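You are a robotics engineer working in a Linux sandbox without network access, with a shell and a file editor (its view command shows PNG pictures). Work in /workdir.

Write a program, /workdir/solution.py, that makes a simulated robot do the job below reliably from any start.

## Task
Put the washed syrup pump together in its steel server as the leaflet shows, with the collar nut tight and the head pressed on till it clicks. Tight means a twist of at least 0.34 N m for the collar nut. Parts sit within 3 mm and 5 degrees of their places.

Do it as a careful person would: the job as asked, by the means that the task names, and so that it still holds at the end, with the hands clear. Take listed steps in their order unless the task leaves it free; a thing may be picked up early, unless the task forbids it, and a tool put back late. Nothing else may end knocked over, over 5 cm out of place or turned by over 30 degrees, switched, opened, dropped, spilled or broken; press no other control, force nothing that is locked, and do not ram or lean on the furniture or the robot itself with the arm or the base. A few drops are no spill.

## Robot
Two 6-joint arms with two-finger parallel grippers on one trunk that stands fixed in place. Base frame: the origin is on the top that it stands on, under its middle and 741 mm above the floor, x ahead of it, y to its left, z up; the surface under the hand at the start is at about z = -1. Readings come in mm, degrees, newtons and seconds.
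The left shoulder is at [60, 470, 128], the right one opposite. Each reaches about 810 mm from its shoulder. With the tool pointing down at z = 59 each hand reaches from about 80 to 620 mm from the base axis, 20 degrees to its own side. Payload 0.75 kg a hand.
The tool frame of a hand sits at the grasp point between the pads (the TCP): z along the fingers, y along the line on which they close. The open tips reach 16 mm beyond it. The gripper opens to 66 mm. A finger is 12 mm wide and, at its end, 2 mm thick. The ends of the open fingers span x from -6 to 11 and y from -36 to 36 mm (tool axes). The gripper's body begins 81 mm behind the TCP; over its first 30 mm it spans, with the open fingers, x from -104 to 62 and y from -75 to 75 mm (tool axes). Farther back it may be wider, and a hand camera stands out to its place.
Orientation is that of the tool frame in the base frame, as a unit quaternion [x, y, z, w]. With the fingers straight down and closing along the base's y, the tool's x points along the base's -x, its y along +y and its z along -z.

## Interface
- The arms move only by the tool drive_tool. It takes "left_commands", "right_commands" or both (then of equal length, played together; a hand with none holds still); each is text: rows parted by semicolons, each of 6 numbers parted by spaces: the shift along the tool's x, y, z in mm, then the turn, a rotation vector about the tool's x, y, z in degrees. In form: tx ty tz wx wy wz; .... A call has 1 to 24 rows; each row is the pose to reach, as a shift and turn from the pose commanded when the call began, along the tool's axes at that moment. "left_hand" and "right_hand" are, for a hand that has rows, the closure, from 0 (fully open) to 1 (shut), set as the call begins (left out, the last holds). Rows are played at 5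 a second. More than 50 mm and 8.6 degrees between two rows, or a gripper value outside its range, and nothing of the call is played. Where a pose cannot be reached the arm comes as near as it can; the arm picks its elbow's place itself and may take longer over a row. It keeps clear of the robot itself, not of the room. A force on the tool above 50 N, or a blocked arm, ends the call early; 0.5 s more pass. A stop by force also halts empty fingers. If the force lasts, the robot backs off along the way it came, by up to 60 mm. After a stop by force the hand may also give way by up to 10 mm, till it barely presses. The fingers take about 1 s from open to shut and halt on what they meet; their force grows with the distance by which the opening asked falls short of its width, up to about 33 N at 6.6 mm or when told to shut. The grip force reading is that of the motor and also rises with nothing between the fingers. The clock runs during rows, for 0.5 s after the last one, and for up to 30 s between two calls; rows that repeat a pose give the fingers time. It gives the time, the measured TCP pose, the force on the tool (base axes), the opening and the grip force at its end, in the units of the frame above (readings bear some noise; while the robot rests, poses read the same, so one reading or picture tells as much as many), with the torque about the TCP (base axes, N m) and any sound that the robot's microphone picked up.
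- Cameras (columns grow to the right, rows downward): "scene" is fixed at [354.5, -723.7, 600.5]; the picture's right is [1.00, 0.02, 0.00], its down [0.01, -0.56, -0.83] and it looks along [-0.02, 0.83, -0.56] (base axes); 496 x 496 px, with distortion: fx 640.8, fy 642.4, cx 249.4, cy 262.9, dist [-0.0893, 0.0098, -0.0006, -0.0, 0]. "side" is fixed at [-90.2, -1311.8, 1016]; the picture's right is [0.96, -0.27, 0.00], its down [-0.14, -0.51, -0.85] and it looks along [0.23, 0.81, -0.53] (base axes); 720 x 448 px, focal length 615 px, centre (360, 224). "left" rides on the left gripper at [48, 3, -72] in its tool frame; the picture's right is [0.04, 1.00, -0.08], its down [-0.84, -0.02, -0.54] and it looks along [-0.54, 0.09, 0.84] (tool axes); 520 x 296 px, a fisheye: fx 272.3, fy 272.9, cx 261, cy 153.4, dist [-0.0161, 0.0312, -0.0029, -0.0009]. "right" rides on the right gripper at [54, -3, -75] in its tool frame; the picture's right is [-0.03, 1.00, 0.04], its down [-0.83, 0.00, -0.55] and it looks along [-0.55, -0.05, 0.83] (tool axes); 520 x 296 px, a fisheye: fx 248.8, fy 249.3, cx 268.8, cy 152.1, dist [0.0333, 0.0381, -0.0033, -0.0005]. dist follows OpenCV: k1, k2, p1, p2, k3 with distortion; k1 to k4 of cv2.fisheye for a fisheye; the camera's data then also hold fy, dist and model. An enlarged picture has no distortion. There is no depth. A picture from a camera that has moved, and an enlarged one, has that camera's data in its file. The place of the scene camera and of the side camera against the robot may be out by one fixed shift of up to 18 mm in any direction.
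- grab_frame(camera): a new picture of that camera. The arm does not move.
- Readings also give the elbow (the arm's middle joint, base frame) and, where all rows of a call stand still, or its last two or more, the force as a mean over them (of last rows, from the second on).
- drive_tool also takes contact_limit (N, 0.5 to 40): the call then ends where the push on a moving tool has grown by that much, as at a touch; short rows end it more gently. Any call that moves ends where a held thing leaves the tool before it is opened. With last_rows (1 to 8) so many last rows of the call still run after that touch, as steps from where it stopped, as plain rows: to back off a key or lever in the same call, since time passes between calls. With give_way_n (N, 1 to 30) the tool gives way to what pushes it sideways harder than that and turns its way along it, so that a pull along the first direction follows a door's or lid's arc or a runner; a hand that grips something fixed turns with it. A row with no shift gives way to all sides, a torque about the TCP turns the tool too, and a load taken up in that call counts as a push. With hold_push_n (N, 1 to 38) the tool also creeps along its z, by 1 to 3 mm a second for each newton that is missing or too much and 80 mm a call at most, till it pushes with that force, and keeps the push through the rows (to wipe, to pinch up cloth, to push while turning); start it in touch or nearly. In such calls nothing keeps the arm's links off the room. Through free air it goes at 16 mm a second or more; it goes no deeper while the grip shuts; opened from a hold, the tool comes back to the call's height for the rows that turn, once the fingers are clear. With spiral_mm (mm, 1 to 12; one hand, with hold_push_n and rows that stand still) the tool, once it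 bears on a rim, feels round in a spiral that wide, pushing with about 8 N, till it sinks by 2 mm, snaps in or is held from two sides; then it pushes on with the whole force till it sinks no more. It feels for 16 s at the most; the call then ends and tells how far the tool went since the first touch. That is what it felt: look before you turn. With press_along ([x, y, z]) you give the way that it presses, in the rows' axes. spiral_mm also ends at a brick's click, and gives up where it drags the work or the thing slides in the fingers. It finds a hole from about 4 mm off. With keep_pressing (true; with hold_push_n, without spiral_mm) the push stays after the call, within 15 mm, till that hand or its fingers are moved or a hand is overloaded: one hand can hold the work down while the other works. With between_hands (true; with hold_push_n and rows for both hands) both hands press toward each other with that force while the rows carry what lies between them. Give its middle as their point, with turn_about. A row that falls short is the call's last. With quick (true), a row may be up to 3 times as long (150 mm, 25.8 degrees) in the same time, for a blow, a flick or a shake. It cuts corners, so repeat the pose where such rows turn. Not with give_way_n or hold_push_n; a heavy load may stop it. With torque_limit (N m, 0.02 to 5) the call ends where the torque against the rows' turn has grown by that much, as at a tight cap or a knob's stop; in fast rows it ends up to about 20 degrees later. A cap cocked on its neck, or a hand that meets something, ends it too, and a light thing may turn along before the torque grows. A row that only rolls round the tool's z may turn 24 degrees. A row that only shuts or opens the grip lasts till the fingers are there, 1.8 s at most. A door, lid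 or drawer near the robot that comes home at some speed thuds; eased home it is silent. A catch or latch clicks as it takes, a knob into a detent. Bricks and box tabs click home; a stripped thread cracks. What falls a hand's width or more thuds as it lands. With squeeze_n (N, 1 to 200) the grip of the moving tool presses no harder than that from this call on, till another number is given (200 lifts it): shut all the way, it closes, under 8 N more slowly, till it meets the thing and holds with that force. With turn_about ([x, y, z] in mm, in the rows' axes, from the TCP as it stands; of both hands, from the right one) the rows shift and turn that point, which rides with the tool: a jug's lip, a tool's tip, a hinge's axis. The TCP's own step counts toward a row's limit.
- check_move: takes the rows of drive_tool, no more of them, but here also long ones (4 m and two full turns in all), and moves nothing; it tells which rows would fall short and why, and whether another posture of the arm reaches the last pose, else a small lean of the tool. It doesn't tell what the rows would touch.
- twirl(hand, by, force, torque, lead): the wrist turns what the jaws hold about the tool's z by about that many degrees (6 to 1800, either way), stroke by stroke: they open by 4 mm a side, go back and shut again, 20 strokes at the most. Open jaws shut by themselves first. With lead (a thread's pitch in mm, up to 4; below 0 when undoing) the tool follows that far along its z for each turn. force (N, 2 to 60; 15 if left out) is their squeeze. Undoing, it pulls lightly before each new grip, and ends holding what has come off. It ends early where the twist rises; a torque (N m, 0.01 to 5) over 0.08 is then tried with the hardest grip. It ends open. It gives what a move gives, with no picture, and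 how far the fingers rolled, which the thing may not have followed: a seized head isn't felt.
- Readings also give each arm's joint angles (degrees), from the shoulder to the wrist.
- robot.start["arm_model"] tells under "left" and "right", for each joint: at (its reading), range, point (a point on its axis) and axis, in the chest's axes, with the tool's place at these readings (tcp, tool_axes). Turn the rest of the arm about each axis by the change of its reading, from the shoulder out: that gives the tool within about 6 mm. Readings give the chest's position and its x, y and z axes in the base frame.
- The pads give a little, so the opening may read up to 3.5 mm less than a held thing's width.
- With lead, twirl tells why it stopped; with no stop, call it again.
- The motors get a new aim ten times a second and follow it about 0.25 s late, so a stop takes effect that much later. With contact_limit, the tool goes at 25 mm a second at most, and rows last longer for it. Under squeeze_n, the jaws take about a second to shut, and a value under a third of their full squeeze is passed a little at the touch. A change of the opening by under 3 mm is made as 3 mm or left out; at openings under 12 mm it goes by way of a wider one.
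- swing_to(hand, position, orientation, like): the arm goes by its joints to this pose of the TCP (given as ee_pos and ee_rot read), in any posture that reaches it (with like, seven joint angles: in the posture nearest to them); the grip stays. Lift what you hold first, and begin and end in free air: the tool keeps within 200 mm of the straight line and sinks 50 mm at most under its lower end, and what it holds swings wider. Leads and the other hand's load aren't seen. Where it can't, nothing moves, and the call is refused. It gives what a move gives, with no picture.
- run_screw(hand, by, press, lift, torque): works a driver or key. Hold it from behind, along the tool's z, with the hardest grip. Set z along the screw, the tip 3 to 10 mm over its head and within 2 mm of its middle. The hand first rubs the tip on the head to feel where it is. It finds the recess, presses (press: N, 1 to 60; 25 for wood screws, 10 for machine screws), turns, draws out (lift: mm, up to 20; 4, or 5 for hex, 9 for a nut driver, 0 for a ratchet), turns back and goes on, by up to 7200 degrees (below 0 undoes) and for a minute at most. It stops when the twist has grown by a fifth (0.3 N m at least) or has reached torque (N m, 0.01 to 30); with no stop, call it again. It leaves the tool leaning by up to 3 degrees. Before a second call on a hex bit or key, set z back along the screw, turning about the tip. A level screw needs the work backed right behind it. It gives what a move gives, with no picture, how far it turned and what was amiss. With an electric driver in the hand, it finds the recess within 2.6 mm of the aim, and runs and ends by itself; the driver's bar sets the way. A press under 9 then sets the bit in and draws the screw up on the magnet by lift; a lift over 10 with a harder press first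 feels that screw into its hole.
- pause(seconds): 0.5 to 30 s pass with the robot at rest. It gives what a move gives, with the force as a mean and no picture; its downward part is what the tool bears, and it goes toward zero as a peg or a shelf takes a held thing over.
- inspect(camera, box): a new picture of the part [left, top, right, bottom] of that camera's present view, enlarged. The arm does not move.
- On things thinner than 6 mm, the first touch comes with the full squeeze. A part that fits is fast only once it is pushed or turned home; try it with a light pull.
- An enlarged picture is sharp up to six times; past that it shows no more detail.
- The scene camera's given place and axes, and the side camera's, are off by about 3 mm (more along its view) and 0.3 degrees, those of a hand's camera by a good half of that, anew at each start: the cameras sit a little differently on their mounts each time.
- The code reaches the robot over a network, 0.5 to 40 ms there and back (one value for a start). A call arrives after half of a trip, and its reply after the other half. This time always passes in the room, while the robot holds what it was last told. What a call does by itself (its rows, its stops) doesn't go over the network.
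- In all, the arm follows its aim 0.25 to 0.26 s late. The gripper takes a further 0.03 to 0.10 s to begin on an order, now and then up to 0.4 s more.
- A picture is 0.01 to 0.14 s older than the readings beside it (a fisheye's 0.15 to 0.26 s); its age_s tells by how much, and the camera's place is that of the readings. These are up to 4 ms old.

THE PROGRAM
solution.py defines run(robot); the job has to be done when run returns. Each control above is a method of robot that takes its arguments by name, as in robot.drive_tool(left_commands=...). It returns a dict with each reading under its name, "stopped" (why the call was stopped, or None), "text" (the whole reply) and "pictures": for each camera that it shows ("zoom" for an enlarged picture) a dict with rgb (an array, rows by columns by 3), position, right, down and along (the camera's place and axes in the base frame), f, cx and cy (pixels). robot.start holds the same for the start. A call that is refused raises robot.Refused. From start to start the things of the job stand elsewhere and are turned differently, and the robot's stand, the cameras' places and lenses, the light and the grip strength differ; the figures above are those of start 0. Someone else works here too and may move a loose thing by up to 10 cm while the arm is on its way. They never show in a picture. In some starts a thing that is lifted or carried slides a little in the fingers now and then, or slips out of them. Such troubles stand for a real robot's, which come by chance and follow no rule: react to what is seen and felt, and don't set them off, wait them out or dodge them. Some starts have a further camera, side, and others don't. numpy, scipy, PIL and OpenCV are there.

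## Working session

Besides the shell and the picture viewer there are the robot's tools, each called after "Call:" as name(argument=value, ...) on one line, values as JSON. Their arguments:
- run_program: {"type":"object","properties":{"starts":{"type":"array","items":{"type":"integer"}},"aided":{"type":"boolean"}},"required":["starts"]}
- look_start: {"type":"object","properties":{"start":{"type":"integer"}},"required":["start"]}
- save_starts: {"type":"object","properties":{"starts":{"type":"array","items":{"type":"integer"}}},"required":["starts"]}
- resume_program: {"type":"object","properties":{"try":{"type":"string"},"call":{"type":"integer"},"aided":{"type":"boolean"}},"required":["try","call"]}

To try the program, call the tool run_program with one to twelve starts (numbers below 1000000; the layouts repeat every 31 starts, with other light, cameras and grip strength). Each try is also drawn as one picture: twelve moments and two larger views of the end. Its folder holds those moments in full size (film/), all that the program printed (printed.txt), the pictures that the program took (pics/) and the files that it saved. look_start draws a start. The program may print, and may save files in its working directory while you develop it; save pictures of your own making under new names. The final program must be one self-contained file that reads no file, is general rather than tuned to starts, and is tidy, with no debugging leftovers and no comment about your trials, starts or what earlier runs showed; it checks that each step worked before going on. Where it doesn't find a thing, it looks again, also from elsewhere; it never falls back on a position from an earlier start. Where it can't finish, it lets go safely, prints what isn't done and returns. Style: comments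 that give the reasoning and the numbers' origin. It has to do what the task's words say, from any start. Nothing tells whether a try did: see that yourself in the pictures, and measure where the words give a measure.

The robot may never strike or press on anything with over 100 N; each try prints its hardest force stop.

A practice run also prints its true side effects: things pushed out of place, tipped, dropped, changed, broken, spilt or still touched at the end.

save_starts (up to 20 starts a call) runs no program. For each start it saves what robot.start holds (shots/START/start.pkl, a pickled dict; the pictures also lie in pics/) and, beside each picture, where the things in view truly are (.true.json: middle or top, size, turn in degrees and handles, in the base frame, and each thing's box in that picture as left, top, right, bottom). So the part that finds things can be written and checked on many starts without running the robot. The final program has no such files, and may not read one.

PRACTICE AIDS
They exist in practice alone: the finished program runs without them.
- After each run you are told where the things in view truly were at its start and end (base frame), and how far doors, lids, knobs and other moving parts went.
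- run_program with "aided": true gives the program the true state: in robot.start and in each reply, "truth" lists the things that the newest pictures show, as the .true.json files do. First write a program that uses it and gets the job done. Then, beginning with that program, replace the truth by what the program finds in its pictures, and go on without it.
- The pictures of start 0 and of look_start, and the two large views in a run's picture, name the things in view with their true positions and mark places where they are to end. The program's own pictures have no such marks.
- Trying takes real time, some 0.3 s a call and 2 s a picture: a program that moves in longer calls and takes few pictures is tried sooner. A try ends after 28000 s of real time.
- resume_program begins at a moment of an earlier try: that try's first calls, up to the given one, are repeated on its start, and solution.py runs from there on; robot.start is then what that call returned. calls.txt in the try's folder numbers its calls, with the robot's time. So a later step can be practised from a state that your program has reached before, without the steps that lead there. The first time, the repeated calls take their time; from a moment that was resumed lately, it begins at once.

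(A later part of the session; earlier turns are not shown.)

```bash
cd /workdir && ls && wc -l src/*.py && df -h . | tail -1
```

```text
__pycache__
build.py
core.py
devtail.py
dv.py
e1.py
e10.py
e11.py
e12.py
e13.py
e14.py
e15.py
e2.py
e3.py
e4.py
e5.py
e6.py
e7.py
e8.py
e9.py
ed.py
full.py
geo.pkl
geo0.py
lib0.py
m.png
m0.png
m10.png
m2.png
m3.png
mock.py
mon.sh
mon.txt
mont.py
old_devtail.py
old_p7.py
pics
plot.py
poses.pkl
replay.py
rp.py
runs
sh.py
shots
solution.py
src
src_v1
src_v2
src_v3
src_v4
src_v5
src_v6
src_v7
start0
t1.py
t10.py
t11.py
t12.py
t13.py
t14.py
t15.py
t16.py
t17.py
t18.py
t19.py
t2.py
t20.py
t21.py
t22.py
t23.py
t24.py
t25.py
t26.py
t27.py
t28.py
t29.py
t3.py
t30.py
t31.py
t32.py
t33.py
t34.py
t35.py
t36.py
t37.py
t38.py
t39.py
t4.py
t40.py
t41.py
t42.py
t43.py
t44.py
t45.py
t46.py
t47.py
t48.py
t49.py
t5.py
t50.py
t51.py
t52.sh
t53.py
t54.py
t55.py
t6.py
t7.py
t8.py
t9.py
tt.py
tune.py
   312 src/p1_base.py
   240 src/p2_shapes.py
   356 src/p3_filter.py
   180 src/p4_arms.py
   450 src/p5_plan.py
   330 src/p6_find.py
   648 src/p7_job.py
  2516 total
/dev/vda        252G   13G   69G  16% /
```

```bash
cd /workdir && cat src/p7_job.py | head -520
```

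```text
# ---------------------------------------------------------------------------------------------
# The job
# ---------------------------------------------------------------------------------------------

class Job:
    """Finds, takes and seats the parts one by one, and checks each before the next."""

    # Tool places (x, y, yaw, lean) of the left hand whose views cover its half of the table twice.
    LOOKOUTS = ((220, 380, -10, -6), (340, 400, -90, -15), (400, 250, -60, 20), (330, 150, -90, 8), (200, 200, 0, -6))
    ATTEMPTS = 8
    TIGHT = 0.34      # N m, as the task asks
    NUT_HOME = 19.2   # the tight nut's height on the lid
    PITCH = 2.0       # of its thread

    def __init__(self, robot):
        self.scene = Scene(robot.start)
        self.arms = {hand: Arm(robot, self.scene, hand) for hand in HANDS}
        self.plan, self.eyes = Planner(self.scene), Eyes(robot, self.scene)
        self.arm = self.arms["left"]   # the one at work; the other is parked
        self.fastened = set()          # the nut once it is tight, the head once it has clicked

    # ----- moving -----

    def travel(self, arm, goal):
        legs = self.plan.route(arm.hand, goal)
        for leg in legs:
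            if leg is legs[-1] or norm(step_between(arm.pose, leg[-1])) > 3:
                arm.follow([self.scene.joints_at(arm.hand, pose) for pose in leg], rest=3 if leg is legs[-1] else 1)

    def park(self, arm):
        side = np.sign(SHOULDER[arm.hand][1])
        pose = frame(pointing_down(side * 25, 10), SHOULDER[arm.hand] + (220, side * 100, 170))
        if norm(step_between(arm.pose, pose)) > 20:
            self.travel(arm, pose)

    def use(self, hand):
        if self.arm.hand != hand:
            self.park(self.arm)
        self.arm = self.arms[hand]
        return self.arm

    def rise(self, arm, top, more=25):
        """Lift the fingertips straight up past a height, and then as much more as the reach allows."""
        clear = top + 6 - apply(arm.pose, finger_points(arm.opening))[:, 2].min()
        if clear > 0:
            arm.glide(shifted(arm.pose, clear * UP), step=12)
        arm.glide(self.plan.within_reach(arm.hand, shifted(arm.pose, more * UP)), step=20)

    # ----- finding -----

    def views(self, height=335):
        """Views of the whole table: the scene camera's, and those of the empty hands."""
        yield self.eyes.view("scene")
        for hand in HANDS:
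            if not self.scene.held_by(hand):
                arm, side = self.use(hand), np.sign(SHOULDER[hand][1])
                arm.grip(FULL_OPENING)
                for x, y, yaw, lean in self.LOOKOUTS:
                    lookout = frame(pointing_down(side * yaw, lean), (x, side * y, height))
                    if self.plan.room(hand, lookout, FULL_OPENING) > 0:
                        with contextlib.suppress(NoWay):
                            self.travel(arm, self.plan.within_reach(hand, lookout))
                            yield self.eyes.view(hand)

    def survey(self):
        """Map the parts and all else on the table."""
        for hand in HANDS:
            self.park(self.use(hand))
        missing, views = [name for name in PARTS if name not in self.scene.parent], []
        for view in self.views():
            self.eyes.search(view, missing)
            views.append(view)
        self.plan.clutter = Relief(self.scene, views)
        if "server" in missing:
            self.need("server")

    def wider_views(self):
        """Views for finding a part again: from where the hand is, from above that, from everywhere."""
        arm = self.arm
        yield self.eyes.view(arm.hand)
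        yield self.eyes.view("scene")
        self.rise(arm, self.scene.table, max(0, 270 - arm.pose[2, 3]))
        if not self.scene.held_by(arm.hand):
            arm.grip(FULL_OPENING)
        yield self.eyes.view(arm.hand)
        self.park(arm)
        yield from self.views()
        yield from self.views(height=250)

    def find(self, name):
        """Search the table for a part. Tells whether it was found."""
        if name != "server":   # the seats hang on the server, so it stays on the map till it is found anew
            self.scene.forget(name)
        missing = [name]
        for view in self.wider_views():
            self.eyes.search(view, missing)
            lying = view.lying(name, self.plan.clutter) if missing and name in TOPPLED else []
            if not missing or any(self.eyes.confirm(view, name, pose, True) for _, pose in lying):
                self.plan.clutter.clear(self.scene)
                return True
        return False

    def need(self, name):
        if not self.find(name):
            raise GiveUp(f"the {name} cannot be found")

    def behold(self, arm, name):
        if not self.eyes.look(arm.hand, name)[name]:
            raise Lost(name)

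    def check_server(self, fits):
        if not self.eyes.server_stays(fits):
            raise Lost("server")

    def look_from(self, point, overhead):
        """Bring a camera to where it sees a point, best that of the hand at work."""
        for hand in sorted(HANDS, key=lambda hand: hand != self.arm.hand):
            pose = self.plan.viewpoint(hand, point, overhead)
            if pose is not None:
                self.use(hand).grip(FULL_OPENING)
                self.travel(self.arm, pose)
                return

    def overview(self):
        """Go to where the whole server shows, and fit it with all that is in it."""
        stack = self.scene.stack("server")
        top = self.eyes.skin(*stack)[:, 2].max() - self.scene.table
        self.look_from(self.scene.points("server", (top + SHAPES["server"].height) / 2 * UP), overhead=False)
        self.check_server(self.eyes.look(self.arm.hand, *(name for name in stack if name in PLAIN_PARTS)))

    # ----- taking -----

    def holds(self, arm, name):
        """The soft pads make the opening read up to 3.5 mm less than the part's width."""
        grasp, scale = grasp_of(name), self.scene.scale
        return grasp.waist * scale - 4.5 < arm.opening < grasp.width * scale + 2

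    def entered(self, name):
        """Whether a part is some millimetres into its seat."""
        offset = self.scene.pose(name)[:3, 3] - self.plan.entry_place(name)
        return offset[2] < -3 and norm(offset[:2]) < 8 and (name != "lid" or tilt_of(self.scene.pose(name)) < 2.5)

    def close_on(self, name, arm, axes, at):
        """Go to a part and shut the fingers on it."""
        scene, plan, grasp = self.scene, self.plan, grasp_of(name)
        planned, pad = scene.pose(name)[:3, 3], (PAD_X, 0, grasp.depth)

        def goal(back=0.0):
            pose = plan.tool_on(name, axes, at)
            return shifted(pose, -back * pose[:3, 2])

        def check():
            if name == "spring":   # a far picture may have mixed up its coils
                scene.loosen(name, [2, 2, 0, 0, 0, 2])
            self.behold(arm, name)
            if norm(scene.pose(name)[:3, 3] - planned) > 12:
                raise Trouble(f"the {name} was moved")

        arm.grip(plan.opening_for(name))
        above = goal(plan.BACK_OFF + 30)
        self.travel(arm, plan.within_reach(arm.hand, shifted(above, max(0, 135 - above[2, 3]) * UP)))
        view = self.eyes.view(arm.hand)
        self.eyes.search(view, [])
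        if view.picture.holds(scene.middle_in(view.picture, name)[0], 25):
            check()
        # Someone may move it while the hand comes, so the last look is from just above it.
        for back in (plan.BACK_OFF, 23):
            arm.glide(goal(back), step=25)
            check()
        arm.glide(goal(10), step=10)
        arm.settle(goal(5), pad, np.array([1.5, 1.5, 2, 2, 2, 3]), tries=3)
        arm.settle(goal(), pad, np.array([1.0, 1.0, 1.0, 2, 2, 3]), tries=5)
        arm.grip(0, grasp.force)
        if not self.holds(arm, name):
            raise Trouble(f"the fingers missed the {name}")

    def take(self, name, hand, *way):
        scene, arm, planned = self.scene, self.use(hand), self.plan.tool_on(name, *way)
        try:
            self.close_on(name, arm, *way)
        except Trouble:
            self.plan.failed.append((hand, planned))
            raise
        held = inverse(arm.pose) @ scene.pose(name)
        held[1, 3] -= apply(held, pinched(name, held))[1]   # the fingers centre it
        droop = tilt_of(scene.pose(name)) / 10   # a part that lay may swing down between the pads
        scene.put(name, arm.hand, held, [1.2, 0.3, 1.2, 1.2, 2.5 + droop, 1.5], pinched(name, held))
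        if not self.entered(name):
            arm.glide(shifted(arm.pose, 30 * UP), step=12)
        self.behold(arm, name)

    def lean_and_twist(self, name):
        return lean_and_twist(self.scene.relative(name))

    def check_grip(self, arm, name):
        self.eyes.doubt_grip(name)
        self.behold(arm, name)

    def set_down(self, name, arm):
        """Put the held part on a free spot, for the other hand or for another grip."""
        scene, stand = self.scene, self.plan.stand_for(arm.hand, name, self.scene.relative(name))
        if stand is None:
            raise Trouble(f"no place to put the {name} down")

        def goal(height):
            return shifted(holder(scene.relative(name), stand), (scene.table + height) * UP)

        self.travel(arm, goal(25))
        self.eyes.search(self.eyes.view(arm.hand), [])
        self.check_grip(arm, name)
        arm.glide(goal(6), step=10)
        arm.settle(goal(4), scene.relative(name)[:3, 3], np.array([3, 3, 2, 1, 1, 4.0]))
        arm.press(goal(-4), 7)
        arm.relax()
        level = holder(scene.relative(name), stand) @ scene.relative(name)
        pose = nudged(level, step_between(level, scene.pose(name)) * (1, 1, 0, 0, 0, 1))
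        arm.grip(self.plan.opening_for(name))
        scene.put(name, "table", pose, [2, 2, 0, 0, 0, 3])
        self.rise(arm, self.eyes.skin(name)[:, 2].max())
        self.behold(arm, name)

    def choose_ball(self):
        """The balls are alike. The one that is harder to get at waits till the table is clearer."""
        if (self.scene.parent.get("inlet ball", "table") == "table"
                and self.plan.grip_cost("outlet ball") < self.plan.grip_cost("inlet ball") - 0.5):
            self.scene.swap("inlet ball", "outlet ball")

    def drag_server(self):
        """If the server shuts a part in, drag it aside while it is empty. Pushed higher up, it would tip."""
        scene, shift = self.scene, self.plan.server_shift()
        if shift is None:
            return
        _, hand, *way = self.plan.wall_grip(shift)
        arm = self.use(hand)
        self.close_on("server", arm, *way)
        start = arm.pose
        arm.glide(shifted(start, shift), step=4, free=False)
        arm.press(shifted(arm.pose, -10 * UP), 5)
        arm.relax()
        scene.nominal["server"] = shifted(scene.nominal["server"], (arm.pose - start)[:3, 3] * (1, 1, 0))
        scene.shaken(4)
        arm.grip(self.plan.opening_for("server"))
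        self.rise(arm, scene.table + SHAPES["server"].height)
        self.overview()

    def make_room(self, name):
        """Free a part that is hemmed in, by putting its neighbour elsewhere."""
        blocker = self.plan.blocker(name)
        way = blocker and self.plan.relay(blocker)
        if way:
            self.take(blocker, *way)
            self.set_down(blocker, self.arm)

    def fetch(self, name):
        """Get a part into a hand that can seat it."""
        if self.scene.held_by(self.arm.hand) not in (None, name):
            self.set_down(self.scene.held_by(self.arm.hand), self.arm)
        if name in ("lid", "inlet ball") and self.scene.parent.get(name) not in HANDS:
            self.choose_ball()
        if self.scene.stack("server") == ["server"] and not self.scene.held_by(self.arm.hand):
            self.drag_server()
        for _ in range(4):
            if name not in self.scene.parent:
                self.need(name)
            if self.scene.parent[name] == "table" and self.plan.grip_cost(name) == 10:
                self.make_room(name)
            if self.scene.parent[name] not in HANDS:
                way = self.plan.direct(name) or self.plan.relay(name)
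                if way is None:
                    raise GiveUp(f"no hand can bring the {name} to the server")
                self.take(name, *way)
            if self.entered(name) or self.plan.place_yaw(self.arm.hand, name, *self.lean_and_twist(name))[0] < np.inf:
                return
            self.set_down(name, self.arm)
        raise Trouble(f"no grip on the {name} suits its seat")

    # ----- seating -----

    def aim(self, name, place, yaw):
        """The tool's pose at which the held part is upright at the place; lid and spout square to the server."""
        square = wrap(heading(self.scene.pose("server")[:, 0]) - self.lean_and_twist(name)[1] - yaw, 90)
        return holder(self.scene.relative(name), frame(rot_z(yaw + square * (name in SQUARED)), place))

    def check_mouth(self, arm, name):
        """See the held part and the mouth in one picture, so that the arm's error drops out.

        The lid hides its mouth; there the other parts on the table serve as landmarks.
        """
        mouth = SEATS[name].mouth
        if name == "lid":
            fits = self.eyes.see_all(self.eyes.view(arm.hand).picture, [name])
        else:
            skin = shape_of(mouth).skin
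            top = self.scene.points(mouth, skin[skin[:, 2] > skin[:, 2].max() - 25])
            fits = self.eyes.look(arm.hand, name, mouth, points=np.vstack([self.eyes.skin(name), top]), margin=14)
            self.check_server(fits)
        if not fits[name]:
            raise Lost(name)

    def bring(self, name, arm):
        """Carry the held part over its seat, by way of a place nearby from which the mouth shows well."""
        plan, seat, hand = self.plan, SEATS[name], arm.hand
        yaw = plan.place_yaw(hand, name, *self.lean_and_twist(name))[1]

        def above(height):
            return self.aim(name, plan.entry_place(name, height + seat.lip), yaw)

        poses = [plan.within_reach(hand, shifted(above(22), rot_z(yaw) @ (ahead, aside, 0)))
                 for ahead in (-70, -40, -15, 12, 35) for aside in (0, -20, 20, -45, 45, -75, 75, -105, 105)]
        seen = np.array([self.eyes.top_seen(hand, pose, seat.mouth) for pose in poses])
        costs = [plan.carry_cost(hand, pose) + norm(step_between(above(22), pose)) / 45 for pose in poses]
        self.travel(arm, poses[np.argmin(costs - 6 * seen / max(seen.max(), 1))])
        self.scene.shaken()
        self.check_grip(arm, name)
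        self.eyes.see_all(self.eyes.view(hand).picture, [seat.mouth])
        if name == "lid":
            self.behold(arm, "server")
        else:
            self.check_mouth(arm, name)
        if norm(step_between(arm.pose, above(22))) > 45:
            arm.glide(above(22), step=15)
        arm.glide(above(12), step=15)
        if seat.lip:
            self.check_mouth(arm, name)
        return yaw

    def enter(self, name, arm):
        """Line the held part up and lower it into its seat. If it lands on the rim, try beside."""
        plan, seat, yaw = self.plan, SEATS[name], self.bring(name, arm)
        slack = seat.slack * np.array([1, 1, 3, 2, 2, 2 if name in SQUARED else 10])
        lowest = (plan.release_place(name) - plan.entry_place(name))[2]
        asides, nudge = [np.zeros(3), *circle(1.3, 0, 6)], np.zeros(3)
        while asides:
            aside = asides.pop(0)

            def goal(height):
                return self.aim(name, plan.entry_place(name, max(height, lowest)) + aside, yaw)

            arm.glide(goal(5), step=10)
            for looks in range(4):
                self.eyes.doubt_grip(name, 0.2)
                self.check_mouth(arm, name)
                lip = apply(self.scene.relative(name), seat.lip * UP)
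                miss = arm.miss(goal(3), lip)
                if norm(miss) > 12:
                    raise Trouble(f"the {name} has shifted")
                if looks and norm(miss / slack) < 1.3:
                    break
                arm.settle(goal(3), lip, slack)
            if lowest > 0:
                return
            if arm.glide(goal(-4), step=4, free=False):
                raise Trouble(arm.reply["stopped"])
            if not arm.press(goal(-5), seat.force) or name == "plunger":   # its seal drags from 4.7 mm on
                self.eyes.doubt_grip(name)   # on the rim it may have tipped or slid in the fingers instead
                self.check_mouth(arm, name)
                if self.entered(name):
                    return
            nudge += arm.reply[arm.hand + "_force"]   # the rim's chamfer pushes toward the middle
            asides.sort(key=lambda aside: -aside @ nudge)
            self.scene.shaken()
            self.eyes.doubt_grip(name)
        raise Trouble(f"the {name} does not go in")

    def left_in_seat(self, name):
        """Put a part on the map where it stays when let go: the plunger and the head stick, the others drop."""
        scene, seat = self.scene, SEATS[name]
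        held = inverse(scene.pose(seat.parent)) @ scene.pose(name)
        height = held[2, 3] / scene.scale
        height = max(seat.rest, height) if name in STICKING else min(seat.rest, height + 1)
        scene.put(name, seat.parent, frame(rot_z(heading(held[:, 0])), height * UP), [0.5, 0.5, 2, 1.2, 1.2, 2])
        scene.shaken()

    def press_plunger(self, arm):
        """Its seal drags with up to 28 N all the way down; the spring then stops it short."""
        goal = self.aim("plunger", self.plan.release_place("plunger"), arm.yaw)
        arm.press(shifted(goal, 6 * UP), 36)
        arm.press(goal, np.clip(arm.push + 9, 18, 38))
        arm.relax()
        self.eyes.doubt_grip("plunger")
        self.eyes.look(arm.hand, "plunger")

    def seat(self, name, arm):
        arm.heard.clear()
        if not self.entered(name):
            self.enter(name, arm)
        if name == "head":
            self.press_head(arm)
        elif name == "plunger":
            self.press_plunger(arm)
        elif arm.press(self.aim(name, self.plan.release_place(name), arm.yaw), SEATS[name].force):
            arm.relax()
        elif name == "lid":   # it is pushed past its seat, so something has to be felt there
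            raise Lost("server")
        if not self.holds(arm, name):
            raise Trouble(f"the {name} slipped out")
        self.left_in_seat(name)
        # The fingertips are inside the bore when they let the first ball go.
        arm.grip(20 if name == "inlet ball" else self.plan.opening_for(name))
        if name == "nut":
            self.tighten(arm)
        self.rise(arm, self.eyes.skin(*self.scene.stack("server"))[:, 2].max())

    def measure(self, name):
        """Look for a part in its seat, from a better place if need be. Tells whether it shows there."""
        if name in FAINT_PARTS:
            self.look_from(self.plan.entry_place(name), overhead=True)
            self.scene.loosen(name, [1, 1, 0, 0, 0, 0])
            fits = self.eyes.look(self.arm.hand, name, SEATS[name].mouth)
            self.check_server(fits)
            return bool(fits[name])
        self.eyes.see_all(self.eyes.view(self.arm.hand).picture)
        sure = name != "nut" and self.eyes.look(self.arm.hand, name)[name].sure   # the nut may have turned the server
        if name in STICKING and not sure:
            self.scene.loosen(name, [0, 0, 15, 0, 0, 0])
        if name == "head" or not sure:   # the spout is judged against the server's sides, so they have to show
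            self.overview()
        return sure or bool(self.eyes.look(self.arm.hand, name)[name])

    def check_seat(self, name):
        scene, seat, expected, hand = self.scene, SEATS[name], self.scene.relative(name), self.arm.hand
        if not self.measure(name) and not self.find(name):
            # It was let go in its seat, so glare or a dark bore may hide it.
            print(f"The {name} shows neither in its seat nor on the table; it is taken to be in.")
            scene.put(name, seat.parent, expected, [1, 1, 1, 0, 0, 0])
        if name in STICKING and scene.parent[name] == seat.parent and self.stands_proud(name):
            self.press_on_top(name, self.use(hand))
            self.measure(name)
        if name in scene.PLAY and self.seated(name):
            scene.pin(name, self.NUT_HOME if name == "nut" else seat.rest)

    def stands_proud(self, name):
        """Whether a part in the server is not all the way down. One that is shows within 1.5 mm."""
        if name == "head":
            return name not in self.fastened or self.scene.pose(name)[2, 3] > self.plan.head_place()[2] + 2.3
        return self.scene.relative(name)[2, 3] > SEATS[name].rest + 2.3

    def seated(self, name):
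        """Whether a part sits in its place. The head shows the plunger's play most, so it decides on that."""
        scene = self.scene
        if scene.parent.get(name) != SEATS[name].parent or name == "nut" and name not in self.fastened:
            return False
        if name in FAINT_PARTS:
            return True
        pose = scene.pose(name)
        if name == "head":
            askew = wrap(heading(pose[:, 0]) - heading(scene.pose("server")[:, 0]), 90)
            true = norm((pose[:3, 3] - self.plan.head_place())[:2]) < 2 and np.hypot(tilt_of(pose), askew) < 3
        else:
            true = norm(scene.relative(name)[:2, 3]) < 3 and tilt_of(pose) < (2.5 if name == "lid" else 5)
        return true and not self.stands_proud(name)

    # ----- the nut -----

    def swing(self, arm, by, step, sink=(0, 0)):
        """Joint readings that turn the tool about the neck's axis, while it sinks from and to."""
        axis, start = frame(position=self.scene.points("lid", 30 * UP)), arm.pose
        turns = np.linspace((0, sink[0]), (by, sink[1]), int(abs(by) / step) + 2)[1:]
        return [self.scene.joints_at(arm.hand, axis @ frame(rot_z(angle), -depth * UP) @ inverse(axis) @ start)
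                for angle, depth in turns]

    def swing_open(self, arm, yaw):
        outward = heading(arm.pose[:3, 3] - SHOULDER[arm.hand])
        arm.relax()
        arm.grip(FULL_OPENING)
        arm.follow(self.swing(arm, wrap(yaw - outward) - wrap(arm.yaw - outward), 8))

    def regrip_nut(self, arm, yaw, lean):
        self.swing_open(arm, yaw)
        self.scene.shaken()
        self.scene.loosen("nut", [0.1, 0.1, 1, 0.2, 0.2, 0])
        self.check_server(self.eyes.look(arm.hand, "nut", margin=40))
        arm.settle(self.plan.tool_at("nut", self.scene.pose("nut")[:3, 3], pointing_down(yaw, lean)),
                   (PAD_X, 0, GRASPS["nut"].depth), np.array([0.8, 0.8, 1.5, 1, 1, 5]))
        arm.grip(0)

    def nut_nearly_home(self):
        return self.scene.relative("nut")[2, 3] < self.NUT_HOME + 2.8

    def run_down(self, arm, by, easy):
        """Turn the nut on by one stroke. Tells whether the twist rose over those read while it ran easily.

        On a slippery table the server would turn along at a twist too small to feel, so near the
        thread's end the hand bears down a little.
        """
        dip = 3.0 * self.nut_nearly_home()
        path = self.swing(arm, -by, 4, (dip, dip + 0.3 + self.PITCH * by / 360))
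        for first in range(0, len(path), 8):
            stopped = arm.follow(path[first:first + 8], free=False, rest=2, torque_limit=0.2)
            if stopped or arm.twist > np.median(easy) + 0.14:
                self.scene.loosen("server", [1, 1, 0, 0, 0, 10])
                return True
            easy.append(arm.twist)
        return False

    def twist_home(self, arm, wanted):
        """Wind up the soft wrist step by step. Tells whether the mean of three readings got to that twist.

        Pressing down keeps the server from turning along, so the push grows from step to step.
        """
        top, twists = arm.pose[2, 3], [0, 0, 0]
        arm.press(shifted(arm.pose, -4 * UP), 10)
        axis = arm.command @ inverse(arm.pose) @ frame(position=self.scene.points("lid", 30 * UP))
        while len(twists) < 28 and np.mean(twists[-3:]) < wanted:
            if top - arm.pose[2, 3] > 7 or len(twists) > 9 and max(twists) < 0.18:
                break   # the pads have slid down, or the nut still runs freely
            push, by = np.clip(3 * len(twists), 13, 29), -1.5 * (twists[-1] < wanted + 0.02)
            sink = np.clip((push - arm.push) / 4, -1, 2.5)
            arm.play([axis @ frame(rot_z(by), -sink * UP) @ inverse(axis) @ arm.command] * 3)
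            twists.append(arm.twist)
        arm.relax()
        self.scene.loosen("server", [1, 1, 0, 0, 0, len(twists) / 1.5])
        return np.mean(twists[-3:]) >= wanted

    def tighten(self, arm):
        """Run the nut down its thread of about three turns, and twist it tight.

        The reading holds the wrist's friction too, about 0.1 N m, and 0.08 more is kept as a margin.
```

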